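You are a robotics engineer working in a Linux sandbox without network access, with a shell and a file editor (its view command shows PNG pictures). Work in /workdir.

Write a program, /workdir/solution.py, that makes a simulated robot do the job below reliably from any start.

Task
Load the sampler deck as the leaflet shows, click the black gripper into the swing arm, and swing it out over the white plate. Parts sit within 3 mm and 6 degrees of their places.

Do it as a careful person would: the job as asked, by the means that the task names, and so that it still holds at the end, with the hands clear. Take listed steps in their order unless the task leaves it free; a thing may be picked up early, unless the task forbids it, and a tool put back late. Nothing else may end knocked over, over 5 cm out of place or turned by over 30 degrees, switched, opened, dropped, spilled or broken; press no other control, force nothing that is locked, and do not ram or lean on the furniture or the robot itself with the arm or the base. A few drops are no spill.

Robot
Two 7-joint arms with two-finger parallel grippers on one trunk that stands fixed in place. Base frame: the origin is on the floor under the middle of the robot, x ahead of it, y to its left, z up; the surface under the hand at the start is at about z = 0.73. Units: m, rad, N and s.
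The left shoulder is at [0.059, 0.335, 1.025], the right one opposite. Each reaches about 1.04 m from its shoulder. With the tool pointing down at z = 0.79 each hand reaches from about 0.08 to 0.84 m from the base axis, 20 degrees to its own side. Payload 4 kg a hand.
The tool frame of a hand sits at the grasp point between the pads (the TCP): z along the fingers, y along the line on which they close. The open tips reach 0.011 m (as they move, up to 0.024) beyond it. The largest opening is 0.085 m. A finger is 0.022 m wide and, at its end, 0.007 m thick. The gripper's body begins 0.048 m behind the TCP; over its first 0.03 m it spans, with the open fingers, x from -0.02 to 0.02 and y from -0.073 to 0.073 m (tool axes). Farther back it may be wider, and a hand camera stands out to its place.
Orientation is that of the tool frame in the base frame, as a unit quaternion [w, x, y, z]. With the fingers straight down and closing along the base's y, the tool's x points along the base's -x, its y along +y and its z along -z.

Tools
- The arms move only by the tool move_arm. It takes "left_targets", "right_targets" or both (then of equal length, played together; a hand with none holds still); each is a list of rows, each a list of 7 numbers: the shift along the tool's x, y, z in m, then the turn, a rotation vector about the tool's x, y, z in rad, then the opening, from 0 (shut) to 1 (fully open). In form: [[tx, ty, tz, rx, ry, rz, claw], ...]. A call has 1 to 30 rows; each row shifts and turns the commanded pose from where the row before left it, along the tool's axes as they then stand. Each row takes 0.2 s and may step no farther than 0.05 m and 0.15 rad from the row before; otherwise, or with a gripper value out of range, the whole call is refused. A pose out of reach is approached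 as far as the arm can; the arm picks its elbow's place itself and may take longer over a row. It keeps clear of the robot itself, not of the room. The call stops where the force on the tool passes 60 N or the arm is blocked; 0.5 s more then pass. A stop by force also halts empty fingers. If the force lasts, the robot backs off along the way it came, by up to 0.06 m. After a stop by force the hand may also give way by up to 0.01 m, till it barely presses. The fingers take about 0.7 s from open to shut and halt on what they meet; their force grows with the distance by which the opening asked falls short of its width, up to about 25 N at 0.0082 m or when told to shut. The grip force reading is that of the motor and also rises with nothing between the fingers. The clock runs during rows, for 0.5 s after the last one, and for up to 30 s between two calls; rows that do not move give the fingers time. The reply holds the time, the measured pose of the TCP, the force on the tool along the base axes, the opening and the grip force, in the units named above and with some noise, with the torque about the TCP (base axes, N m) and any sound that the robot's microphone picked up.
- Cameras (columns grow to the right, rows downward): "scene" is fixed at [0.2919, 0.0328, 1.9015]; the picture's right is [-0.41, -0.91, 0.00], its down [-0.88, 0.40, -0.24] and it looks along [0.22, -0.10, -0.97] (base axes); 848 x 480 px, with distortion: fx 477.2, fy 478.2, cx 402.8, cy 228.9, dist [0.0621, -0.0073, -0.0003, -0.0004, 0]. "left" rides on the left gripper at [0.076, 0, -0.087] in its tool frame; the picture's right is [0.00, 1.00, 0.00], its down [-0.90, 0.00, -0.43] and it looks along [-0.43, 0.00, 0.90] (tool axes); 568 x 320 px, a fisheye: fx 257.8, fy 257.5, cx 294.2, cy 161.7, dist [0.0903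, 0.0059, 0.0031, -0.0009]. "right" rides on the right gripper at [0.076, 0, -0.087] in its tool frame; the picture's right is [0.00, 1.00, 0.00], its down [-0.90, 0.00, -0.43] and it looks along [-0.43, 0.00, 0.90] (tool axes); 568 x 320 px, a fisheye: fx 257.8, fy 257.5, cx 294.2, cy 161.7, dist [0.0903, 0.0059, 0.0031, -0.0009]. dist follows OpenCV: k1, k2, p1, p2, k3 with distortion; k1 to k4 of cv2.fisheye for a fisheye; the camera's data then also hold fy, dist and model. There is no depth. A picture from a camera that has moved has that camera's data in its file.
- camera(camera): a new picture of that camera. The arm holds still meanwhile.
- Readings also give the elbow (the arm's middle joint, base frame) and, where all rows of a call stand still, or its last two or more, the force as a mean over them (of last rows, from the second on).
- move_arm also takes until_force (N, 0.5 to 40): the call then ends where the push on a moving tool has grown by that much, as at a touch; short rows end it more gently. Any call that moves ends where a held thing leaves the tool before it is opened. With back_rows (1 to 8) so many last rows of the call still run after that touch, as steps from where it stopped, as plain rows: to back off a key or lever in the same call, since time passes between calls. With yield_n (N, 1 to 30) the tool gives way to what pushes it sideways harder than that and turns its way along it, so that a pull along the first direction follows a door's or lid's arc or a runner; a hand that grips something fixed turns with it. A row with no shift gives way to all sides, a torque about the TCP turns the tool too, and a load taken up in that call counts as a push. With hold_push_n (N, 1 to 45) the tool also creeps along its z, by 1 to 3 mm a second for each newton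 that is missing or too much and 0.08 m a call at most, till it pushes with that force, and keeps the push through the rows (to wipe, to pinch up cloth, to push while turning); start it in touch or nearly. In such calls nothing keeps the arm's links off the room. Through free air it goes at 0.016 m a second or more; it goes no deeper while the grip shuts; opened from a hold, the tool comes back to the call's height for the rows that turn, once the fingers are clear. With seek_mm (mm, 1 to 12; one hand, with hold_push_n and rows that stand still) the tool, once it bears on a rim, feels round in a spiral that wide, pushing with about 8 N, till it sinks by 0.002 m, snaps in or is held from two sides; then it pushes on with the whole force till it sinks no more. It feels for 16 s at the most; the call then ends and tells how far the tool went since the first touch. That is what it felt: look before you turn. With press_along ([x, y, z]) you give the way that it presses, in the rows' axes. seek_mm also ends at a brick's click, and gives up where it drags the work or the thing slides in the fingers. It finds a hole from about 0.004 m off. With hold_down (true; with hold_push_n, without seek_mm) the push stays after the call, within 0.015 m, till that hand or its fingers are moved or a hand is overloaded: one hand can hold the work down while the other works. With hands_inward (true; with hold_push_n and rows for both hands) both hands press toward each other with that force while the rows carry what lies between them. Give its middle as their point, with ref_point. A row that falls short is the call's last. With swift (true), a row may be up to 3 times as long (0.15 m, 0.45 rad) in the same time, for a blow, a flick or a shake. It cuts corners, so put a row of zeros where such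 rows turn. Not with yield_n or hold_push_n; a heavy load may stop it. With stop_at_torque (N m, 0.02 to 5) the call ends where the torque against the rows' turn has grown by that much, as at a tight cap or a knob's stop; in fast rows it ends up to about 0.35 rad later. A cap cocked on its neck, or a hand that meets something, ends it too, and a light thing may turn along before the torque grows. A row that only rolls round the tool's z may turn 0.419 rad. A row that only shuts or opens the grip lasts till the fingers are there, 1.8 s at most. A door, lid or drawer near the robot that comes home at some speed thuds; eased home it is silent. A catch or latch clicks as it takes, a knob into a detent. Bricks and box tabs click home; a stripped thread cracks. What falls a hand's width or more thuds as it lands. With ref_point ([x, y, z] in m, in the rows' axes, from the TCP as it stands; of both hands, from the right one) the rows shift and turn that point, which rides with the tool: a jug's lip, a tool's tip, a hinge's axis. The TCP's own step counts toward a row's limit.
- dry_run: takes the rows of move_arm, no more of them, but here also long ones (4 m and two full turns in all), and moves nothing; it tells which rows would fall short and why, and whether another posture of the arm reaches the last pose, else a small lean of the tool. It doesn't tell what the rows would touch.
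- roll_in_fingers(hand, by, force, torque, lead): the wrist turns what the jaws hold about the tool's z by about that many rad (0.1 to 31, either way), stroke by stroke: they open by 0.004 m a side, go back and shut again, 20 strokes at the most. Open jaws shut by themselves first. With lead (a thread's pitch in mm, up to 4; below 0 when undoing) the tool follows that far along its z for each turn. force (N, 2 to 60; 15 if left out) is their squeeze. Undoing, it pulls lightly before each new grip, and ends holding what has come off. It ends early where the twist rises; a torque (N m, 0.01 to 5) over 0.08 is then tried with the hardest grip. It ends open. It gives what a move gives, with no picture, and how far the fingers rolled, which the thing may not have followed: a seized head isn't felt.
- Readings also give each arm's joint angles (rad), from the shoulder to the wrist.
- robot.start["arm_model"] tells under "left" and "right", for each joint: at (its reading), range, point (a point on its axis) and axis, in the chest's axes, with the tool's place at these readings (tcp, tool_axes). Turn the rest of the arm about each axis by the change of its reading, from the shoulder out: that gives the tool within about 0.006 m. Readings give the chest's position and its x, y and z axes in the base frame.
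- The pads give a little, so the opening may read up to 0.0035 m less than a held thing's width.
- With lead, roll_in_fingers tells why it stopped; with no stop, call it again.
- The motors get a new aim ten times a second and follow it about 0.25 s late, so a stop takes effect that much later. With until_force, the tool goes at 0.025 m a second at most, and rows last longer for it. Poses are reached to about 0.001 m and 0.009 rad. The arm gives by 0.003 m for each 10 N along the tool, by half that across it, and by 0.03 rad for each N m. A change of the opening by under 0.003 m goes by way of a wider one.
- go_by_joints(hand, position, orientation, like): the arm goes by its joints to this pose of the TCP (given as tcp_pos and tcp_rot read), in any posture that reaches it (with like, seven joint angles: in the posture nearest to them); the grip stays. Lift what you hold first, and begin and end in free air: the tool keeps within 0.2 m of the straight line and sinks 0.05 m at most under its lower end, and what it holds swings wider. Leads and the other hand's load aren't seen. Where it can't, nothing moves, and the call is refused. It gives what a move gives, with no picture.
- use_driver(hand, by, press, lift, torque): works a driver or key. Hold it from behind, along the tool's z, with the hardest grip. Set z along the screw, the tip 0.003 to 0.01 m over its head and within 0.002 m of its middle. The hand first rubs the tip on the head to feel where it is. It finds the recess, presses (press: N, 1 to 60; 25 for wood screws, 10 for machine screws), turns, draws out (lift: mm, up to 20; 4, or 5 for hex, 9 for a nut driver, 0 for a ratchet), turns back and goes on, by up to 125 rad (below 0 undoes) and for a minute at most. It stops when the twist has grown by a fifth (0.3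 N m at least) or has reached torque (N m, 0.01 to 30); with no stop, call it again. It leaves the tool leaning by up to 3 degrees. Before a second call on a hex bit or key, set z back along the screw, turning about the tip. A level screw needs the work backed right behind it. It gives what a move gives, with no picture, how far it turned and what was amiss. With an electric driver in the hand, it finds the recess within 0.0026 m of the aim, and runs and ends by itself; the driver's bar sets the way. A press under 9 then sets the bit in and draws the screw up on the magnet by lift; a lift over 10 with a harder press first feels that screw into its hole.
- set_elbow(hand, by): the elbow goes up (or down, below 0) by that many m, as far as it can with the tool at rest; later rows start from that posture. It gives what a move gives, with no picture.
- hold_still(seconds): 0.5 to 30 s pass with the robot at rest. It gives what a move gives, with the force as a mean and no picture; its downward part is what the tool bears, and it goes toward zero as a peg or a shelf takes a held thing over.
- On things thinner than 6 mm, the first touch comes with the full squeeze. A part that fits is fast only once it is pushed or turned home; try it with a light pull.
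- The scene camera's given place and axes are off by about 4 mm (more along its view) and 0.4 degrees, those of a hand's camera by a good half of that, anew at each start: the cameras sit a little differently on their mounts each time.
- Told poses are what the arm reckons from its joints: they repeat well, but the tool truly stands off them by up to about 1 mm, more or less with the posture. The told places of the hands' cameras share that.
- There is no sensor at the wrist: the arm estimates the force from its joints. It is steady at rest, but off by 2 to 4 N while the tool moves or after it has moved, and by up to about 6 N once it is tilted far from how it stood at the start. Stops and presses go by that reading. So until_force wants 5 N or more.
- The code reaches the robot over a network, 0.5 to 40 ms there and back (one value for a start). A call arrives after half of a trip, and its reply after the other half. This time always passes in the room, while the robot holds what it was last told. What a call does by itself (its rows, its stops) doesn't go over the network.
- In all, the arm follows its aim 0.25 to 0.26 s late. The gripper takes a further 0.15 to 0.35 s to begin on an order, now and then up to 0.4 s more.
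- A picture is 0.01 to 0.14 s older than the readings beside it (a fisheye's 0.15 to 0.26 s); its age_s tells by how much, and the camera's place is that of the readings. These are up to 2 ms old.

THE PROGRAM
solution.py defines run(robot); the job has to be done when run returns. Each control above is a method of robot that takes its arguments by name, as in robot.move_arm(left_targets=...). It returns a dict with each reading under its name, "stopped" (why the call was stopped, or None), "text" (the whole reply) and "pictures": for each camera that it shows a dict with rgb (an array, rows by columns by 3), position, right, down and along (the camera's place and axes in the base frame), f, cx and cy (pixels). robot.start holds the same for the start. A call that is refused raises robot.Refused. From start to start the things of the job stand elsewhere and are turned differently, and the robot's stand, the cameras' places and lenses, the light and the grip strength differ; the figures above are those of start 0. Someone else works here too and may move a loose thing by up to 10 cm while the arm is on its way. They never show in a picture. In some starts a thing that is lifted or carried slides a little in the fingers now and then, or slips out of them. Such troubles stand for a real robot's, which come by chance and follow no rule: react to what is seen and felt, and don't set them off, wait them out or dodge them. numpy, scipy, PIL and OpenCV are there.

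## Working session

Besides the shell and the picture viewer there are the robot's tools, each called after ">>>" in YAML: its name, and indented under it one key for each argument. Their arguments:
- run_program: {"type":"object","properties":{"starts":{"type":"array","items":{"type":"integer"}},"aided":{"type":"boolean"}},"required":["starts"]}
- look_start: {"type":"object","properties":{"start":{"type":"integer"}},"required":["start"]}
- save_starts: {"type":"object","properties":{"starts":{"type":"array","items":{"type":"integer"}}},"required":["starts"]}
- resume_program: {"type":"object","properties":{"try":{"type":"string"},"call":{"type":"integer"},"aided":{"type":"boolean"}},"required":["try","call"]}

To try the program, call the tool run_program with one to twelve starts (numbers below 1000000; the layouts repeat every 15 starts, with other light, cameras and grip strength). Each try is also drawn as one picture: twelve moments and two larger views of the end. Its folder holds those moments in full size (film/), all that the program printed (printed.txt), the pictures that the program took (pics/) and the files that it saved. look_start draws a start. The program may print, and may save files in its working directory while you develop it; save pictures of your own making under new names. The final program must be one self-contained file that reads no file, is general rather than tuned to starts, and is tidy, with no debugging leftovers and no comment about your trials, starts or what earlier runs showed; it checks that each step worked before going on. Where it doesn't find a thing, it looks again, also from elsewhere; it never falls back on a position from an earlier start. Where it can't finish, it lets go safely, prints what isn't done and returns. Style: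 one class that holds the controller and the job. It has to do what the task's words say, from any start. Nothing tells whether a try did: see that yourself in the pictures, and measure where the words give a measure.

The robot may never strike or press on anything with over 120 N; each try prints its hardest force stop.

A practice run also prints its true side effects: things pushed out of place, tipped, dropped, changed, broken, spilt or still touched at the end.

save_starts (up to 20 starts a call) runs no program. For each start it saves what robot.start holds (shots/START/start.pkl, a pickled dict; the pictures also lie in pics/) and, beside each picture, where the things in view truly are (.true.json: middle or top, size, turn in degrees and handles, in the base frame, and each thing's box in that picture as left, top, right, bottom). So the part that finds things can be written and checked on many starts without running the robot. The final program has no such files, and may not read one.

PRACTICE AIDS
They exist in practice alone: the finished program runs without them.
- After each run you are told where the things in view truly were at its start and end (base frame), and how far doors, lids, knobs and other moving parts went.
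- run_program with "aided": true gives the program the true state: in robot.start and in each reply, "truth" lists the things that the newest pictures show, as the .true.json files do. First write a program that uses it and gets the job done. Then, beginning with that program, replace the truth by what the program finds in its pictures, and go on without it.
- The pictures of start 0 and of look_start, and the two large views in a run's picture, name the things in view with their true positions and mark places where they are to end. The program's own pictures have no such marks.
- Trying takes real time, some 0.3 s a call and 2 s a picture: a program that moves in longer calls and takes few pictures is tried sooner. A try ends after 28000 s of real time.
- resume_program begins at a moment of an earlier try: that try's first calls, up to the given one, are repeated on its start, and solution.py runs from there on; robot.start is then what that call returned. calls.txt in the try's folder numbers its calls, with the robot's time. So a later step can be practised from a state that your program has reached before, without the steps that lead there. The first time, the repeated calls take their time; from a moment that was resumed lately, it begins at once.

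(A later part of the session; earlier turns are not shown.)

```bash
cd /workdir && cat src/50_robot.py dev/drop.py dev/hooks.py
```

```text
# ---------------------------------------------------------------- the job

class Unfinished(Exception):
    """A step of the job can't be done."""


class Setback(Exception):
    """An attempt went wrong and has to be made anew."""


class DeckLoader:
    """Finds the parts, loads the sampler deck, mounts the gripper and swings it over the plate."""

    def __init__(self, robot):
        self.robot = robot
        self.station = {hand: np.array([0, 0, 0, side * (np.pi - robot.start[hand + "_joint angles"][6]), 0, 0])
                        for hand, side in SIDE.items()}
        self.opening = {hand: OPEN for hand in SIDE}
        self.mount = {hand: np.eye(4) for hand in SIDE}
        self.white = {hand: np.ones(3) for hand in SIDE}
        self.handicap = {hand: 0.0 for hand in SIDE}
        self.jams = 0
        self.poses = {}
        self.seated = []
        self.doubts = {name: 0 for name in PARTS}
        self.strays = []
        self.heard = ""
        self.load = None
        self.note(robot.start)

    # ------------------------------------------------------------ moving

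    def note(self, reply):
        self.reply = reply
        self.heard += str(reply.get("heard", ""))
        for hand in SIDE:
            self.station[hand] = pose_station(told_tool(reply, hand), self.station[hand][3])

    def tool(self, hand):
        return station_pose(self.station[hand])

    def station_for(self, hand, pose):
        return pose_station(pose, self.station[hand][3])

    def move(self, paths, still=0, step=0.047, **options):
        """Leads hands through lists of stations, then rests for some rows. Tells whether nothing stopped them."""
        tracks = {hand: interpolate([self.station[hand], *path], step) for hand, path in paths.items()}
        count = max(map(len, tracks.values())) + still
        tracks = {hand: [self.station[hand], *track, *[track[-1]] * (count - len(track))] for hand, track in tracks.items()}
        for first in range(0, count, 30):
            pieces = {hand: track[first:first + 31] for hand, track in tracks.items()}
            rows = {hand + "_targets": tool_rows(piece, self.opening[hand]) for hand, piece in pieces.items()}
            reply = self.robot.move_arm(**rows, **options)
            arrived = not reply["stopped"]
            for hand, piece in pieces.items():
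                misses = [pose_distance(station_pose(station), told_tool(reply, hand)) for station in piece]
                self.station[hand] = piece[np.argmin(misses)]
                arrived = arrived and misses[-1] < 0.02
            self.note(reply)
            if not arrived:
                return False
        return True

    def press(self, hand, station, step):
        """Moves gently to a station; one stop may be noise in the force, a second one is a touch."""
        return any(self.move({hand: [station]}, step=step, until_force=force) for force in (8, 10))

    def set_fingers(self, hand, opening):
        self.opening[hand] = opening
        self.move({hand: []}, still=6)

    def travel(self, hand, goal, still=SETTLE):
        """Leads a hand, with what it holds, round all known things to a station."""
        sag = posture(hand, self.station[hand]).elbow - self.reply[hand + "_elbow"][2]
        if sag > 0.025 and not self.load:
            self.note(self.robot.set_elbow(hand=hand, by=float(sag)))
        points = hand_points(round(max(self.opening[hand], self.reply[hand + "_opening"]), 3))[::2]
        if self.load:
            outline = self.load.part.points
            points = np.r_[points, apply(inverse(self.load.hold), np.r_[outline, outline - (0, 0, 0.008)])]
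        path = route(hand, self.station[hand], goal, points, self.solids() + [TABLE_TOP], bool(self.load))
        if path is None or not self.move({hand: path}, still):
            self.handicap[hand] += 1
            raise Setback("the way was barred")

    def park(self, hand):
        station = np.array([0.41, 0.56 * SIDE[hand], 1.0, np.pi * SIDE[hand], 0, 0])
        if np.linalg.norm(self.station[hand] - station) > 0.05:
            self.travel(hand, station, still=0)
        self.turn_shoulder_forward(hand)

    def park_both(self):
        for hand in SIDE:
            with suppress(Setback):
                self.park(hand)

    def turn_shoulder_forward(self, hand):
        """Brings an arm whose shoulder is turned backward into the posture in which it reaches across the table."""
        joints, position, orientation = (self.reply[hand + key] for key in ("_joint angles", "_tcp_pos", "_tcp_rot"))
        if abs(joints[0]) > np.pi / 2 and joints[1] < 0:
            with suppress(self.robot.Refused):
                self.note(self.robot.go_by_joints(hand=hand, position=position, orientation=orientation,
                                                  like=[0, 0.5, 0, joints[3], 0, *joints[5:]]))

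    def draw_back(self, hand):
        self.move({hand: [within_reach(hand, self.station_for(hand, backed(self.tool(hand))))]}, SETTLE, 0.02)

    def let_go(self, hand, opening):
        self.load = None
        self.set_fingers(hand, opening)
        self.draw_back(hand)

    # ------------------------------------------------------------ looking

    def view_of(self, hand, picture):
        view = make_view(picture, hand, self.tool(hand), self.reply[hand + "_opening"])
        view.pose, view.white = view.told @ self.mount[hand], self.white[hand]
        return view

    def look(self, hand):
        return self.view_of(hand, self.robot.camera(camera=hand)["pictures"][hand])

    def look_with_both(self, left, right):
        self.move({"left": [left], "right": [right]}, still=SETTLE)
        return [self.look(hand) for hand in SIDE]

    def look_around(self, point, distance=0.3):
        """Pictures of a place from three sides, taken by the hand that is nearer."""
        hand = "left" if point[1] > 0 else "right"
        with suppress(Setback):
            self.park(OTHER[hand])
        self.opening[hand] = OPEN
        views = []
        for yaw, lean_x, lean_y in ((115, 10, 0), (180, 0, 0), (245, 10, 0)):
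            with suppress(Setback):
                self.travel(hand, viewpoint(hand, point, distance, SIDE[hand] * yaw, lean_x, lean_y))
            views.append(self.look(hand))
        return views

    def survey(self, turn=0):
        """Pictures of the whole table, with both hands turned by some degrees from their usual way."""
        views = []
        for x, y, lean in ((-0.19, 0.13, 0), (0, 0.13, 20), (0.17, 0.13, 35), (0.17, -0.09, 35), (0, -0.09, 20),
                           (-0.19, -0.09, 0)):
            views += self.look_with_both(*(viewpoint(hand, self.on_deck((x, y + 0.24 * side, 0)), 0.38, (180 + turn) * side, lean)
                                           for hand, side in SIDE.items()))
        return views

    def on_deck(self, points):
        return apply(self.poses["deck"], points)

    def work_area(self):
        """The middle of the part of the table on which loose parts are looked for, and how far it spans."""
        return self.on_deck((0.02, 0.02, 0))[:2], (0.38, 0.52)

    def things(self, *without):
        """The shapes and poses of everything known, except the named things."""
        fixtures = [(model, self.poses["deck"] @ pose) for model, pose in FIXTURES]
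        return fixtures + [(MODELS[name], pose) for name, pose in self.poses.items() if name not in without]

    def solids(self, *without):
        return [solid for thing in self.things(*without) for solid in placed_solids(*thing)]

    def goal(self, name):
        return self.poses[PARTS[name].base] @ PARTS[name].place

    def register(self, view, others=()):
        """Corrects a view by the deck and what is seated on it; returns the correction."""
        fixed = scene([(MODELS[name], self.poses[name]) for name in ("deck", "swing arm", *self.seated)])
        fit = fit_pose([view], fixed, np.eye(4), (0.001,) * 3 + (0.004,) * 3, (4, 2.5, 1.5), others, axes=view.tool)
        correction = inverse(fit.pose)
        view.pose, view.tool = correction @ view.pose, correction @ view.tool
        return correction

    # ------------------------------------------------------------ finding things

    def find_deck(self):
        views = [self.view_of(hand, self.robot.start["pictures"][hand]) for hand in SIDE]
        for x, y in ((0.6, 0.0), (0.6, 0.15), (0.6, -0.15), (0.45, 0.0), (None, None)):
            guesses = search(views, DECK, np.eye(4), (0.6, 0), (0.35, 0.55), np.radians(np.arange(-21, 22, 1.5)), 3, 0.003)
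            fits = [fit_pose(views, DECK, guess.pose, (0.01, 0.01, 0, 0, 0, 0.03)) for guess in guesses]
            best = max(fits, key=lambda fit: fit.agreement, default=None)
            if best and best.agreement > 0.38:
                self.poses["deck"] = best.pose
                return
            if x is not None:
                views = self.look_with_both(*(viewpoint(hand, (x, y + 0.15 * side, TABLE), 0.42, 180 * side, 15)
                                              for hand, side in SIDE.items()))
        raise Unfinished("the deck was not found")

    def calibrate(self, views):
        """Fits the deck's place and the way both cameras sit on their mounts to all the pictures at once."""
        start = self.poses["deck"]

        def unpack(x):
            return start @ flat(x[0], x[1], 0, x[2]), {"left": frame(x[3:6], x[6:9]), "right": frame(x[9:12], x[12:])}

        def errors(x):
            deck, mount = unpack(x)
            return np.concatenate([edge_errors(match, deck, match.view.told @ mount[match.view.hand]) for match in matches])

        x = np.zeros(15)
        sigma = np.array([0.01, 0.01, 0.03] + 2 * ([0.002] * 3 + [0.004] * 3))
        for reach in (7, 5, 3, 2, 1.5):
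            matches = [m for m in (match_edges(view, DECK, self.poses["deck"], reach) for view in views) if m]
            x = robust_solve(errors, np.concatenate([match.weight for match in matches]), x, sigma, 0.6 * reach)
            self.poses["deck"], self.mount = unpack(x)
            for view in views:
                view.pose = view.told @ self.mount[view.hand]
        table = self.on_deck([(x, y, 0) for x in np.arange(-0.3, 0.13, 0.02) for y in np.arange(-0.42, 0.45, 0.02)
                              if abs(x) > 0.12 or abs(y) > 0.19])
        for hand in SIDE:
            self.white[hand] = white_balance([view for view in views if view.hand == hand], table)
        for view in views:
            view.white = self.white[view.hand]

    def find_leaflet(self, views):
        feet = search(views, LEAFLET, np.eye(4), self.on_deck((0.18, -0.05, 0))[:2], (0.07, 0.12),
                      np.radians(np.arange(-12, 13, 1.5)), 1, 0.003)
        for foot in feet:
            near = nearest_views(views, foot.pose, 8)
            fits = [fit_pose(near, LEAFLET, foot.pose @ flat(0, y), (0.005, 0.02, 0, 0, 0, 0.02), (9, 5, 2.5, 1.5))
                    for y in np.arange(-0.135, 0.14, 0.015)]
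            self.poses["leaflet"] = max(fits, key=lambda fit: fit.agreement).pose

    def find_swing_arm(self, views):
        """Finds the angle of the swing arm, by the gripper too once that is in it."""
        pivot = self.poses["deck"] @ flat(*PIVOT, 0, -np.pi / 2)
        mounted = "black gripper" in self.seated
        model = scene([(SWING_ARM, np.eye(4))] + [(MODELS["black gripper"], PARTS["black gripper"].place)] * mounted)
        near, others = nearest_views(views, pivot, 6), self.solids("swing arm", *["black gripper"] * mounted)
        fits = [fit_pose(near, model, pivot @ flat(0, 0, 0, -angle), (0, 0, 0, 0, 0, 0.1), others=others)
                for angle in np.radians(np.arange(0, 91, 5))]
        arm = max(fits, key=lambda fit: fit.agreement).pose
        self.poses["swing arm"] = pivot if abs(wrap(heading(arm) - heading(pivot))) < AT_STOP else arm
        if mounted:
            self.poses["black gripper"] = self.goal("black gripper")

    def find_parts(self, views):
        """Looks for the parts that are not yet known, standing anywhere on the table."""
        for name in SEARCH_ORDER:
            if name not in self.poses:
                fit = locate(views, PARTS[name], *self.work_area(), self.solids())
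                self.log("note", name, "found %.2f" % fit.merit)
                if fit.merit > FOUND:
                    self.poses[name] = fit.pose

    def find_all(self):
        self.find_deck()
        for hand in SIDE:
            self.turn_shoulder_forward(hand)
        views = []
        for yaw, lean in ((90, -15), (270, 15)):
            views += self.look_with_both(viewpoint("left", self.on_deck((-0.04, 0.15, 0)), 0.3, yaw, 10, lean),
                                         viewpoint("right", self.on_deck((-0.04, -0.15, 0)), 0.3, yaw - 360, 10, lean))
        views += self.survey()
        self.calibrate(views)
        self.find_leaflet(views)
        self.find_swing_arm(views)
        self.find_parts(views)
        for turn in (50, -50):
            if not set(PARTS) <= set(self.poses):
                self.find_parts(self.survey(turn))
        missing = [name for name in PARTS if name not in self.poses]
        if missing:
            raise Unfinished("not found: " + ", ".join(missing))

    def notice_strays(self, view):
        """Notes the loose parts that have left their places in a picture; tells whether there are any."""
        for name in PARTS:
            if name in self.poses and name not in self.seated + self.strays and self.doubts[name] < 3:
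                if is_gone(view, PARTS[name], self.poses[name], self.solids(name)):
                    self.log("note", name, "STRAY")
                    self.doubts[name] += 1
                    self.strays.append(name)
        return bool(self.strays)

    def find_astray(self, name, views, centre, span):
        """The best fit of a part on its place, or standing or lying on the table or the deck."""
        for view in views[:3]:
            self.notice_strays(view)
        part, goal = PARTS[name], self.goal(name)
        best = fit_resting(nearest_views(views, goal), part, goal, self.solids("deck"))
        if best.merit < SURE:
            known = scene(self.things(*self.strays))
            views = [unexplained(view, known) for view in views]
            best = best_of([best, locate_fallen(views, part, centre, span, self.poses["deck"], known.solids)])
        self.log("astray", name, best)
        return best

    def find_again(self, name, last):
        """Looks for a part round the place where it was last and, unless it is plainly there, all over the table."""
        self.strays = [other for other in self.strays if other != name]
        self.poses.pop(name, None)
        best = self.find_astray(name, self.look_around((*last[:2], TABLE)), last[:2], (0.17, 0.17))
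        for turn in (0, 50):
            if best.merit < LIKELY:
                self.park_both()
                best = best_of([best, self.find_astray(name, self.survey(turn), *self.work_area())])
        if best.merit < FOUND:
            raise Unfinished(f"the {name} was lost")
        self.poses[name] = best.pose


_rng=np.random.default_rng(int(abs(1e6*0)))
class Drop(Dev):
    def travel(s,hand,goal,still=SETTLE):
        if s.load and s.load.name not in s.dropped and s.rng.random()<s.chance:
            s.dropped.append(s.load.name); move=s.move
            def cut(paths,still=0,step=0.047,**kw):
                tr=interpolate([s.station[hand],*paths[hand]]); k=max(1,int(round(len(tr)*s.rng.uniform(*s.span))))
                del s.move
                s.move({hand:tr[:k]}); s.say('DROP',s.load.name,k,len(tr),_mm((s.tool(hand)@inverse(s.load.hold))[:3,3]))
                s.opening[hand]=min(s.load.grip.width+0.014,OPEN); s.move({hand:[]},3); s.opening[hand]=0; s.move({hand:[]},5)
                return False
            s.move=cut
        elif s.load: s.dropped.append(s.load.name)
        super().travel(hand,goal,still)
    def install(s,name):
        if PARTS[name].base not in s.poses or (PARTS[name].base in PARTS and PARTS[name].base not in s.seated): return
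        try: super().install(name)
        except Unfinished as e: s.say('note GAVE UP',e,s.truth.get(_TN(name))); s.strays=[]
def run(robot):
    d=Drop(robot); d.dropped=[]; d.rng=np.random.default_rng(int(abs(robot.start['left_tcp_pos'][0]*1e4))); d.chance=CHANCE; d.span=SPAN
    try: d.run()
    except Exception: print(traceback.format_exc()[-400:]); d.say(traceback.format_exc()[-900:])


import pickle, time, traceback
def _mm(x): return np.round(np.asarray(x)*1000,1).tolist()
def _diff(a,b,axes=None):
    R=np.eye(3) if axes is None else axes[:3,:3]; o=b[:3,3] if axes is None else axes[:3,3]; d=a@inverse(b)
    return f"{_mm(R.T@(apply(d,o)-o))} {np.round(np.degrees(R.T@Rotation.from_matrix(d[:3,:3]).as_rotvec()),1).tolist()}"
_TN=lambda n:{'black gripper':'plate gripper'}.get(n,n.replace(' tube',' cryo tube'))
class Dev(DeckLoader):
    def __init__(s,robot):
        s.f=open('log.txt','w'); s.j=open('joints.txt','w'); s.n=0; s.hand='left'; s.truth={}; s.fresh={}; s.calls=0; s.extra=None
        class R:
            start=robot.start; Refused=robot.Refused
            def __getattr__(_,k):
                def call(**kw):
                    r=getattr(robot,k)(**kw); s.calls+=1
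                    if r.get('truth') is not None and k=='camera':
                        s.fresh={t['name']:t for t in r['truth']}; s.truth.update(s.fresh)
                    if r.get('stopped') and 'as much as was asked' not in r['stopped']: s.say('    STOP',r['stopped'][:200])
                    if r.get('heard'): s.say('    HEARD',r['heard'])
                    odd=[x[:230] for x in r['text'].split('\n') if any(w in x.lower() for w in('sound','reach','sank','heard'))]
                    if odd and k!='dry_run': s.say('   ',k,odd)
                    if 'left_joint angles' in r: print(s.calls,k,*(x for h in SIDE for x in (r[h+'_tcp_pos'],r[h+'_joint angles'],r[h+'_elbow'])),file=s.j,flush=True)
                    return r
                return call
        super().__init__(R())
    def say(s,*a): print(f"[{s.calls} {s.reply['time_s']:.0f}s]",*a,file=s.f,flush=True)
    def look(s,hand):
        v=super().look(hand); s.n+=1; s.hand=hand
        pickle.dump(dict(view={k:x for k,x in vars(v).items() if k!='image'},poses=s.poses,seated=s.seated,truth=s.truth,fresh=s.fresh,extra=s.extra),open(f'v{s.n:03}.pkl','wb')); return v
    def true(s,name,pose,axes=None):
        t=s.fresh.get(_TN(name))
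        if not t: return ''
        c=PARTS[name].model.corners; c=apply(pose,(c.min(0)+c.max(0))/2); R=np.eye(3) if axes is None else axes[:3,:3]
        return f"TRUE-est {np.round((t['centre']-c)@R*1000).astype(int).tolist()} tilt {t['tilt']}"
    def log(s,kind,name,*a):
        h=s.hand; r=s.reply; F=f"F{r[h+'_wrist_force']} op{r[h+'_opening']} g{r[h+'_grip_force']}"
        if kind=='plan':
            p=a[0]; s.extra=(name,vars(p.grip),p.hold); s.say('=====',name,p.hand,'w',p.grip.width,'turn',round(np.degrees(heading(p.grip.aim))),'final' if p.final else 'RELAY','lean %.0f cost %.1f'%(np.degrees(np.arccos(np.clip(-p.hold[2,2],-1,1)))*np.sign(p.hold[2,0]),p.cost),_mm([p.take.opening,p.leave.opening]))
        elif kind in('take','held','inspect'): s.say(kind,name[:9] if kind=='inspect' else '',f'v{s.n}',_diff(a[0].pose,*a[1:]),'agr %.2f m %.2f n%d'%(a[0].agreement,getattr(a[0],'merit',-1),a[0].count),s.true(name,a[0].pose,*a[2:]))
        elif kind=='astray': f=a[0]; s.say(kind,name,'m %.2f'%f.merit,_mm(f.pose[:3,3]),'up %.2f'%f.pose[2,2],s.true(name,f.pose))
        elif kind=='grip': s.say(kind,F)
        elif kind=='align': s.say(kind,_mm(a[0]),'reg',_diff(a[1]@a[2].tool,a[2].tool))
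        elif kind=='seat': s.say(kind,_mm(a[0]),F)
        else: s.say(kind,name,*a)
def run(robot):
    d=Dev(robot)
    try: d.run()
    except Exception: print(traceback.format_exc()[-400:]); d.say(traceback.format_exc()[-900:])
```

```bash
cd /workdir && cat runs/0{26,29,31}*/log.txt | grep HEARD | sed 's/.*HEARD//' | sed 's/[0-9.]\+/N/g' | sort | uniq -c | sort -rn | head; cat dev/sub.py; cat src/35_search.py src/40_plan.py
```

```text
     28  snap
     28  click
     12  thud
def sub(f,a,b):
    s=open(f).read(); assert s.count(a)==1,(f,a,s.count(a)); open(f,'w').write(s.replace(a,b))
def between(f,a,b,new):
    s=open(f).read(); i=s.index(a); j=s.index(b,i); open(f,'w').write(s[:i]+new+s[j:])


def edge_directions(views, xs, ys, height):
    """The pictures' edges laid on a level grid, as complex numbers of twice their direction, averaged."""
    points = np.stack([*np.meshgrid(xs, ys), np.full((len(ys), len(xs)), height)], -1)
    total, seen = np.zeros(points.shape[:2], complex), np.zeros(points.shape[:2])
    for view in views:
        pixels = project(view, points)
        sight = view.pose[:3, 3] - points
        weight = in_sight(view, pixels) * (unit(sight)[..., 2].clip(0) * 0.3 / np.linalg.norm(sight, axis=-1)) ** 2
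        level = np.log(lookup(view.image, pixels) + 40)
        slope = cv2.Sobel(level, -1, 1, 0) + 1j * cv2.Sobel(level, -1, 0, 1)
        doubled = (slope ** 2).sum(2)
        total += weight * doubled / (np.abs(doubled) + 0.25)
        seen += weight
    return total / (seen + 0.15)


def search(views, model, rest, centre, span, yaws, count, cell=0.002):
    """Poses on the table, best first, where the pictures show edges like the model's seen from above."""
    xs, ys = (np.arange(c - s, c + s, cell) for c, s in zip(centre, span))
    rows = model.edges
    up = rest[2, :3]
    front_a, front_b = rows[:, 6:9] @ up > 0.01, rows[:, 9:12] @ up > 0.01
    rows = rows[np.where(rows[:, 15] > 0, front_a | front_b, front_a ^ front_b) & (np.abs(rows[:, 3:6] @ up) < 0.3)]
    rows = rows[~hidden(rows[:, :3], 10 * up, model.solids)]
    points, tangents = apply(rest, rows[:, :3]), rows[:, 3:6] @ rest[:3, :3].T
    places, normals = points[:, 0] + 1j * points[:, 1], 1j * tangents[:, 0] - tangents[:, 1]
    levels = (points[:, 2] / 0.004).round()
    layers = [levels == level for level in np.unique(levels) if np.mean(levels == level) > 0.08]
    size = [cv2.getOptimalDFTSize(len(axis) + int(np.abs(places).max() / cell)) for axis in (ys, xs)]
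    blur = np.exp(-12 * (np.fft.fftfreq(size[0])[:, None] ** 2 + np.fft.fftfreq(size[1]) ** 2))
    spectra = [fft2(edge_directions(views, xs, ys, TABLE + points[layer, 2].mean()), size) * blur for layer in layers]
    scores = []
    for yaw in yaws:
        turned = places * np.exp(1j * yaw) / cell
        product = 0
        for layer, spectrum in zip(layers, spectra):
            kernel = np.zeros(size, np.complex64)
            np.add.at(kernel, (turned[layer].imag.round().astype(int), turned[layer].real.round().astype(int)),
                      (normals[layer] * np.exp(1j * yaw)) ** 2)
            product = product + spectrum * fft2(kernel).conj()
        scores.append(ifft2(product).real[:len(ys), :len(xs)] / len(places))
    best, which = np.max(scores, 0).astype(np.float32), np.argmax(scores, 0)
    peaks = np.argwhere((best == cv2.dilate(best, np.ones((7, 7), np.uint8))) & (best > 0.04))
    peaks = sorted(peaks, key=lambda peak: -best[tuple(peak)])[:count]
    return [Record(pose=flat(xs[j], ys[i], TABLE, yaws[which[i, j]]) @ rest, score=best[i, j]) for i, j in peaks]


def white_balance(views, points):
    """The colour cast of a camera, taken from the grey table at the given points."""
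    pixels = [project(view, points) for view in views]
    colours = np.concatenate([lookup(view.image, p[None])[0][in_sight(view, p)] for view, p in zip(views, pixels)])
    return np.median(colours / colours.mean(1, keepdims=True), 0)


def colour_share(views, part, pose, others=()):
    """How much of a part's painted piece has the part's hue in the pictures; what glare has paled counts half."""
    if part.hue is None:
        return 1.0
    points = apply(pose, part.core)
    others = [*others, *placed_solids(part.model, pose)[:-1]]
    matches = []
    for view in views:
        pixels = project(view, points)
        colours = np.float32(lookup(view.image, pixels[None]) / view.white / 255)
        hue, saturation, value = cv2.cvtColor(colours, cv2.COLOR_RGB2HSV)[0].T
        paled = (value > 0.85) & (saturation > 0.04)
        alike = (np.abs(wrap(hue - part.hue, 360)) < 17) * np.where(saturation > part.saturation, 1, paled / 2)
        matches += list(alike[in_sight(view, pixels) & unobstructed(view, points, others)])
    return (sum(matches) + 1) / (len(matches) + 2)


def nearest_views(views, pose, count=4):
    views = [view for view in views if in_sight(view, project(view, pose[:3, 3] + 0.02 * CORNERS)).any()]
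    return sorted(views, key=lambda view: np.linalg.norm(view.pose[:3, 3] - pose[:3, 3]))[:count]


def judged(views, part, fit, others):
    """Adds the merit of a part's fit: how well its edges and its colour agree, and how much of it shows."""
    fit.merit = fit.agreement * colour_share(views, part, fit.pose, others) ** 0.5 * min(fit.count / 25, 1)
    return fit


def best_of(fits):
    return max(fits, key=lambda fit: fit.merit, default=Record(merit=0.0))


def has_room(part, pose, solids):
    """Tells whether a part could be at a pose without reaching into other things."""
    return gaps(apply(pose, np.r_[part.core, part.points]), solids, 0.001).min() > -0.005


def settled(part, pose, solids, step):
    """The pose in which a part comes to rest, level or propped on solids that stand up to a step above its foot."""
    points, middle = apply(pose, np.r_[part.model.corners, part.model.edges[:, :3]]), apply(pose, part.middle)
    arms = (points - middle)[:, :2]
    ground = ground_under(points[:, :2] - 0.0025 * unit(arms), solids, points[:, 2].min() + step)
    rise, slope_x, slope_y = linprog((1, 0, 0), -np.c_[np.ones(len(arms)), arms], points[:, 2] - ground,
                                     bounds=[(None, None), (-0.5, 0.5), (-0.5, 0.5)]).x
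    return frame(middle + (0, 0, rise), (slope_y, -slope_x, 0)) @ moved(pose, -middle)


def fallen_poses(part, pose, solids):
    """The poses near a level one in which a part could have come to rest."""
    level, propped = (settled(part, pose, solids, step) for step in (0.002, 0.028))
    rests = [level, propped] if pose_distance(level, propped) > 0.003 else [level]
    return [rest for rest in rests if abs(apply(rest - pose, part.middle)[2]) < 0.014]


def locate(views, part, centre, span, others, rest=None):
    """The best fit of a part within span of the centre: upright on the table, or fallen and near a way to rest."""
    fallen, rest = rest is not None, np.eye(4) if rest is None else rest
    alike = len(part.turns) if abs(rest[2, 2]) > 0.99 else 1
    yaws = [0] if alike > 2 else np.radians(np.arange(0, 360 / alike, 4))
    freedom = (0.004, 0.004, 0, 0, 0, 0.05 * (len(yaws) > 1))
    fits = []
    for guess in search(views, part.model, rest, centre, span, yaws, 40):
        near = nearest_views(views, guess.pose)
        for pose in fallen_poses(part, guess.pose, others) if fallen else [guess.pose]:
            if has_room(part, pose, others) and colour_share(near, part, pose, others) > 0.3:
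                fits.append(judged(near, part, fit_pose(near, part.model, pose, freedom, (3, 2, 1.5), others), others))
        if len(fits) >= 5:
            break
    return best_of(fits)


def fit_close(view, part, pose, others):
    """Fits a part that rests within a few millimetres of a pose."""
    freedom = (0.003, 0.003, 0, 0, 0, 0.03 * (not part.round or not stands(pose)))
    fits = (fit_pose([view], part.model, flat(*shift) @ pose, freedom, (4, 2.5, 1.5), others) for shift in 0.0025 * NUDGES[:5])
    return best_of(judged([view], part, fit, others) for fit in fits)


def is_gone(view, part, pose, others):
    """Tells whether a picture shows a place clearly, and no part there."""
    points = apply(pose, part.points)
    shown = np.mean(in_sight(view, project(view, points)) & unobstructed(view, points, others))
    near = np.linalg.norm((pose - view.pose)[:3, 3]) < 0.42
    return near and shown > 0.7 and fit_close(view, part, pose, others).merit < FAINT


def fit_held(view, part, grip, hold, freedom, reaches, drop=0.0, pitch=0.0):
    """Fits a part that is in the fingers, after it has sunk and turned there by so much.

    hold is the tool's pose in the part's frame. freedom is given along and about these axes: level across the
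    fingers, the line on which they close, upward.
    """
    pose = view.tool @ inverse(hold)
    axes = frame((pose @ grip.aim)[:3, 3], level_axes(view.tool[:3, 1]))
    pose = axes @ frame((0, 0, -drop), (0, pitch, 0)) @ inverse(axes) @ pose
    fit = judged([view], part, fit_pose([view], part.model, pose, freedom, reaches, axes=axes), ())
    fit.hold = inverse(fit.pose) @ view.tool
    return fit


def fit_gripped(view, part, grip, hold, pose):
    """Fits a part that the fingers have just centred where it rests at a pose; hold is the grip as it was planned."""
    miss = inverse(pose @ hold) @ view.tool
    hold = hold @ frame(miss[:3, 3] * (1, 0, 1), turn_of(miss) * (0, 1, 0))
    return fit_held(view, part, grip, hold, (0.0015, 0.001, 0.0006, 0.004, 0.007, 0.006), (4, 2.5, 1.5))


def follow_held(view, load):
    """Fits a carried part anew: as it sat before, unless the picture speaks clearly for a slide in the fingers."""
    def slid(drop, pitch=0.0):
        freedom = (0.0008, 0.0003, 0.001, 0.002, 0.018, 0.002) if pitch else (0.0002, 0.0003, 0.0004, 0.003, 0.002, 0.003)
        return fit_held(view, load.part, load.grip, load.hold, freedom, (4 if pitch else 2.5, 1.5), drop, pitch)

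    best = slid(0)
    sunk = best_of(slid(drop) for drop in np.arange(0.0015, 0.027, 0.0012))
    if sunk.merit > best.merit + 0.1:
        best = sunk
    if load.may_turn and best.merit < 0.85 * load.merit:
        turned = best_of(slid(drop, side * pitch) for drop in (0, 0.003, 0.006, 0.01, 0.014)
                         for pitch in (0.04, 0.08, 0.13, 0.19, 0.26, 0.35, 0.45) for side in (1, -1))
        if turned.merit > 1.3 * best.merit:
            best = turned
    return best


def fit_resting(views, part, pose, others, tilt=0.03):
    """Fits a part near a pose, free to lie a little high or aslant."""
    yaw = tilt * (not part.round or not stands(pose))
    return judged(views, part, fit_pose(views, part.model, pose, (0.002, 0.002, 0.002, tilt, tilt, yaw), (5, 3, 1.5), others), others)


def polished(views, part, fit, others):
    """Tilts and shifts the fit of a fallen part for as long as that clearly betters it."""
    while fit.merit < SURE:
        middle = apply(fit.pose, part.middle)
        steps = [frame(middle + (*shift, 0), (*tilt, 0)) @ frame(-middle)
                 for nudge in NUDGES[:5] for shift, tilt in ((0.004 * nudge, (0, 0)), ((0, 0), 0.08 * nudge))]
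        better = best_of(fit_resting(views, part, step @ fit.pose, others, 0.06) for step in steps[1:])
        if better.merit < fit.merit + 0.08:
            break
        fit = better
    return fit


def unexplained(view, known):
    """A view without those of its edges that belong to a known shape."""
    match, taken = match_edges(view, known, np.eye(4), 2), np.zeros(view.clear.shape, np.uint8)
    for pixel in match.target[match.weight > 0.3] if match else ():
        cv2.circle(taken, pixel.round().astype(int), 2, 1, -1)
    return Record(**{**vars(view), "clear": view.clear & (taken == 0)})


def locate_fallen(views, part, centre, span, deck, others):
    """The best fit of a part that stands or lies near a centre, on the deck or on what that holds."""
    fits = []
    for rest in [rest for rest in resting_ways(part) if stands(rest) or way_up(part, rest)]:
        for level in (0, DECK_TOP, 0.03, 0.05):
            area = (deck[:2, 3], DECK_SIZE / 2 + 0.04) if level else (centre, span)
            fits.append(locate(views, part, *area, others, moved(rest, (0, 0, level))))
        if fits[0].merit > SURE:
            break
    fits = [fit for fit in sorted(fits, key=lambda fit: -fit.merit)[:4] if fit.merit > 0]
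    fits = [polished(nearest_views(views, fit.pose), part, fit, others) for fit in fits]
    return best_of(Record(pose=fit.pose, merit=fit.merit * (1 if stands(fit.pose) else 0.85)) for fit in fits)


def resting_ways(part):
    """Poses in which a part can rest on a level ground, upright first."""
    middle = part.middle
    if part.round:
        ups = [(0, 1, 0), (0, 0, -1)]
    else:
        planes = ConvexHull(part.model.corners).equations
        feet = middle - (planes @ np.r_[middle, 1])[:, None] * planes[:, :3]
        ups = -planes[(feet @ planes[:, :3].T + planes[:, 3]).max(1) < 1e-6, :3]
    rests = [np.eye(4)]
    for up in ups:
        if all((rest @ flat(0, 0, 0, turn))[2, :3] @ up < 0.98 for rest in rests for turn in part.turns):
            axis = unit(np.cross(up, (0, 0, 1))) if up[2] > -0.999 else np.eye(3)[0]
            pose = frame(rotation=axis * np.arccos(np.clip(up[2], -1, 1)))
            rests.append(moved(pose, -np.r_[apply(pose, middle)[:2], apply(pose, part.model.corners)[:, 2].min()]))
    return rests


def stands(pose):
    return pose[2, 2] > 0.9


def facing(part, pose, goal):
    """Of the poses in which a part looks the same, the one nearest to the goal."""
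    turn = heading(inverse(pose) @ goal)
    return pose @ flat(0, 0, 0, turn - (0 if part.round else wrap(turn, 2 * np.pi / len(part.turns))))


def misplacement(part, pose, goal):
    """How far the farthest corner of a part is from where it belongs."""
    return np.linalg.norm(apply(facing(part, pose, goal), part.points) - apply(goal, part.points), axis=1).max()


# ---------------------------------------------------------------- planning

def hold_pose(grip, lean):
    """The tool's pose in a part's frame; a lean above 0 raises the camera's side."""
    to_tips = (grip.depth - 0.012 * abs(np.sin(lean))) / np.cos(lean)
    return grip.aim @ frame(rotation=(0, lean + np.pi, 0)) @ frame((0, 0, to_tips - tip_reach(grip.width)))


def toppled_grips(part, pose):
    """Grips for a part that doesn't stand upright, by those of its handles that lie about level."""
    ground = apply(pose, part.model.corners)[:, 2].min()
    grips = []
    for place in part.handles:
        point, across = apply(pose, place.point), pose[:3, :3] @ place.axis
        room = point[2] - ground - 0.002 - abs(across[2]) * (place.width / 2 + 0.012)
        if abs(across[2]) < 0.65 and room > 0.003:
            for side, depth, along in product((1, -1), {min(room, 0.016), min(room, 0.009)}, (0, 0.007, -0.007)):
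                aim = inverse(pose) @ frame(point, level_axes(side * across)) @ flat(along, 0)
                grips.append(Record(width=place.width, aim=aim, depth=depth, leans=np.radians((*LEANS, -LEANS[-1])),
                                    cost=(0.016 - depth) * 60 + 5 * bool(along)))
    return grips


def hand_station(hand, pose):
    """The station of a tool pose, with the yaw in the middle of this wrist's range."""
    station = pose_station(pose, 0)
    span = arm_span(hand, station)
    return pose_station(pose, SIDE[hand] * np.radians(163) + np.arctan2(span[1], span[0]))


def backed(pose, distance=STANDOFF):
    return pose @ frame((0, 0, -distance))


def crowding(poses, opening, solids):
    """A cost for how near the hand comes to things at some poses; endless if it touches."""
    points = hand_points(round(opening, 3))
    nearest = gaps(np.concatenate([apply(pose, points) for pose in poses]), solids, 0.018)
    return np.inf if nearest.min() < 0.0015 else (((0.018 - nearest) / 0.014) ** 3).sum()


def reach_cost(hand, poses):
    worst = 0.0
    for pose in poses:
        worst = max(worst, strain(hand, hand_station(hand, pose)))
        if worst > 1:
            return np.inf
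    return worst ** 2


def best_end(part, poses, hold, width, solids, hands):
    """For each of the hands that can, the best way to take or leave a part at one of the poses."""
    best = {hand: Record(cost=np.inf) for hand in hands}
    for pose in poses if hands else ():
        for turn in part.turns if abs(pose[2, 2]) > 0.9 or not part.round else [0]:
            tool = pose @ flat(0, 0, 0, turn) @ hold
            if tool[2, 2] > -0.35:
                continue
            raised = moved(tool, (0, 0, part.depth + HOVER))
            costs = {hand: reach_cost(hand, [tool, raised, backed(tool)]) for hand in hands}
            if not any(costs[hand] < best[hand].cost for hand in hands):
                continue
            sweep, own = [tool, backed(tool, STANDOFF / 2), backed(tool)], placed_solids(part.model, pose)
            tight, opening = min((crowding(sweep + [raised], opening, solids) + crowding(sweep, opening, own), opening)
                                 for opening in width + np.array([0.016, 0.009, 0.006]))
            for hand in hands:
                if costs[hand] + tight < best[hand].cost:
                    best[hand] = Record(cost=costs[hand] + tight, pose=pose, turn=flat(0, 0, 0, turn), opening=opening)
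    return {hand: end for hand, end in best.items() if end.cost < np.inf}


def best_transfer(part, start, goals, solids, handicap):
    """The best way for one hand to bring a part from its pose to one of the goals, if there is any."""
    options = [(grip.cost + 2 * lean ** 2 + 0.3 * max(-lean, 0), grip, lean)
               for grip in (part.grips if stands(start) else toppled_grips(part, start)) for lean in grip.leans]
    best = Record(cost=np.inf, hand=None, final=False)
    for extra, grip, lean in sorted(options, key=lambda option: option[0]):
        hold = hold_pose(grip, lean)
        if extra + 0.6 > best.cost:
            break
        if all((goal @ flat(0, 0, 0, turn) @ hold)[2, 2] > -0.35 for goal in goals[:1] for turn in part.turns):
            continue
        takes = best_end(part, [start], hold, grip.width, solids, SIDE)
        for hand, leave in best_end(part, goals, hold, grip.width, solids, takes).items():
            cost = takes[hand].cost + leave.cost + extra + handicap[hand]
            if cost < best.cost:
                best = Record(hand=hand, grip=grip, hold=hold, take=takes[hand], leave=leave, cost=cost, final=False)
    return best


def free_spots(part, deck, solids, rest=np.eye(4), yaws=(0, 45, -45)):
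    """Poses for a part on open parts of the table, where both hands or one can work at ease; the best come first."""
    def room(pose, limit):
        return gaps(apply(pose, part.points[::2]) + (0, 0, 0.005), solids, limit).min()

    spots = [deck @ flat(x, y) for x in np.arange(-0.26, 0.11, 0.03) for y in np.arange(-0.39, 0.40, 0.03)]
    rated = [(room(spot @ rest, 0.07), spot) for spot in spots]
    chosen = []
    for gap, spot in sorted(rated, key=lambda pair: np.hypot(pair[1][0, 3] - 0.5, pair[1][1, 3] / 2) - 5 * pair[0]):
        if gap > 0.015 and all(np.linalg.norm((spot - other)[:3, 3]) > 0.1 for other in chosen):
            chosen.append(spot)
    yaws = [0] if part.round and stands(rest) else np.radians(yaws)
    poses = [spot @ flat(0, 0, 0, yaw) @ rest for spot in chosen[:5] for yaw in yaws]
    return [pose for pose in poses if room(pose, 0.02) > 0.01]


def plan_transfer(part, start, goal, deck, solids, handicap):
    """A transfer straight to the goal or, where that is awkward, to a free spot from which it goes better."""
    room = solids + [TABLE_TOP]
    best = best_transfer(part, start, [goal], room, handicap)
    best.final = True
    for spot in free_spots(part, deck, solids) if best.cost > AWKWARD else ():
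        if not best.final and np.linalg.norm((spot - best.leave.pose)[:3, 3]) > 0.01:
            break
        first = best_transfer(part, start, [spot], room, handicap)
        if first.cost + 1 < best.cost:
            first.cost += 1 + max(best_transfer(part, spot, [goal], room, handicap).cost - 4, 0)
            best = min(best, first, key=lambda plan: plan.cost)
    return best


def way_up(part, pose):
    """The shortest series of ways to rest that leads from a toppled part's pose to upright, one grip for each turn."""
    def one_grip(a, b):
        """Tells whether the hand can come from one direction that is steep enough in both poses."""
        ups = np.array([a[2, :3], b[2, :3]])
        pairs = [ups - np.outer(ups @ place.axis, place.axis) for place in part.handles]
        return any((pair @ unit(unit(pair).sum(0))).min() > 0.55 for pair in pairs)

    upright, *rests = resting_ways(part)
    own = max(rests, key=lambda rest: max((rest @ flat(0, 0, 0, turn))[2, :3] @ pose[2, :3] for turn in part.turns))
    ways = [[own, *between, upright] for count in range(3) for between in permutations(rests, count)]
    return min((way for way in ways if all(map(one_grip, way, way[1:]))), default=[],
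               key=lambda way: (len(way), max(-a[2, :3] @ b[2, :3] for a, b in zip(way, way[1:]))))


def plan_raising(part, start, deck, solids, handicap):
    """A transfer that turns a toppled part toward upright or, failing that, lays it where that can be done."""
    room, way = solids + [TABLE_TOP], way_up(part, start)
    spots = [free_spots(part, deck, solids, rest, range(0, 360, 45)) for rest in way[:3]]
    for index in (1, 0) if way else ():
        plan = best_transfer(part, start, spots[index], room, handicap)
        if plan.hand and stands(way[index]):
            return plan
        for pose in spots[index] if plan.hand else ():
            if best_transfer(part, pose, spots[index + 1][:16], room, handicap).hand:
                plan = best_transfer(part, start, [pose], room, handicap)
                if plan.hand:
                    return plan
    return Record(hand=None)


def plan_press(pose, solids, handicap):
    """The best hand and its tool's pose for pressing on the gripper, with the finger tips' lowest edge over its peg."""
    options = []
    for turn in np.arange(4) * np.pi / 2:
        for lean in np.radians(LEANS[:7]):
            hold = (flat(PEG[0], 0, PEG_ARM_TOP + 0.004, turn) @ frame(rotation=(0, lean + np.pi, 0))
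                    @ frame((0.011 * np.sign(lean), 0, -tip_reach(0))))
            options += [Record(hand=hand, tool=pose @ hold, cost=end.cost + 4 * lean ** 2 + handicap[hand])
                        for hand, end in best_end(PARTS["black gripper"], [pose], hold, 0, solids, SIDE).items()]
    return min(options, key=lambda option: option.cost, default=None)


def plan_swing(arm, angle, solids, carried, handicap):
    """The best hand and its tool's poses for turning the swing arm by its beam through an angle."""
    options = []
    for grip in BEAM_GRIPS:
        for lean in grip.leans:
            poses = [arm @ flat(0, 0, 0, turn) @ hold_pose(grip, lean) for turn in np.linspace(0, angle, 19)]
            ends = [backed(poses[0]), backed(poses[-1])]
            cost = crowding(poses[::3] + ends, BEAM_OPENING, solids) + crowding([poses[0], ends[0]], BEAM_OPENING, carried)
            for hand in SIDE:
                yaws = [hand_station(hand, pose)[3] for pose in (poses[0], poses[-1])]
                if abs(yaws[1] - yaws[0]) < np.pi:
                    options.append(Record(hand=hand, poses=poses,
                                          cost=cost + 2 * lean ** 2 + reach_cost(hand, poses) + handicap[hand]))
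    return min(options, key=lambda option: option.cost)


def route(hand, start, goal, points, solids, laden):
    """Stations from start to goal that are safe for the points of the tool and its load; a load is kept low."""
    known = {}

    def gap_at(station):
        key = station.tobytes()
        if key not in known:
            reachable = strain(hand, station) <= max(1.1, strain(hand, start))
            gap = gaps(apply(station_pose(station), points), solids, CLEARANCE).min() if reachable else -2
            known[key] = gap - (gap < 0.0005)
        return known[key]

    def slack(stations, wanted, floor):
        """By how much a stretch keeps more distance than is wanted; it is followed only while that is over a floor."""
        track, least = interpolate(stations, 0.012, 0.09), np.inf
        for station in track[len(track) // 2::4] + track[::-1]:
            least = min(least, gap_at(station) - wanted + 0.002)
            if least <= floor:
                break
        return least

    def way_out(station, aside, level):
        stations = [station] if aside is None else [station, within_reach(hand, shifted(station, (*aside, 0.008)))]
        return stations + [within_reach(hand, shifted(stations[-1], (0, 0, max(level - stations[-1][2], 0))))]

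    def crossing(a, b, bow):
        side = np.cross(unit((b - a)[:3]), (0, 0, 1))
        return [a, shifted((a + b) / 2, bow * side), b]

    def cost(option):
        level, bow, pair = option
        detour = abs(bow) / 2 + sum(np.hypot(*aside) + 0.05 for aside in pair if aside)
        return detour + (2.6 * level if laden else abs(level - CRUISE))

    asides = [(size * np.cos(turn), size * np.sin(turn)) for size in (0.035, 0.08) for turn in np.arange(8) * np.pi / 4]
    asides += [(-0.14, 0), (-0.22, 0)]
    pairs = [*product([None, *asides], [None]), *product([None], asides), ((-0.08, 0),) * 2, ((-0.2, 0),) * 2]
    levels = min(start[2], goal[2]) + np.arange(0, 0.22, 0.025)
    best, best_slack = None, -0.5
    for level, bow, pair in sorted(product(levels, BOWS, pairs), key=cost):
        out, back = (way_out(end, aside, level) for end, aside in zip((start, goal), pair))
        across, margin = crossing(out[-1], back[-1], bow), np.inf
        for stretch, wanted in ((out, gap_at(start)), (back, gap_at(goal)), (across, CLEARANCE)):
            if margin > best_slack:
                margin = min(margin, slack(stretch, wanted, best_slack))
        if margin > best_slack:
            best, best_slack = out[1:] + across[1:-1] + back[::-1], margin
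        if best_slack >= 0:
            break
    return best
```

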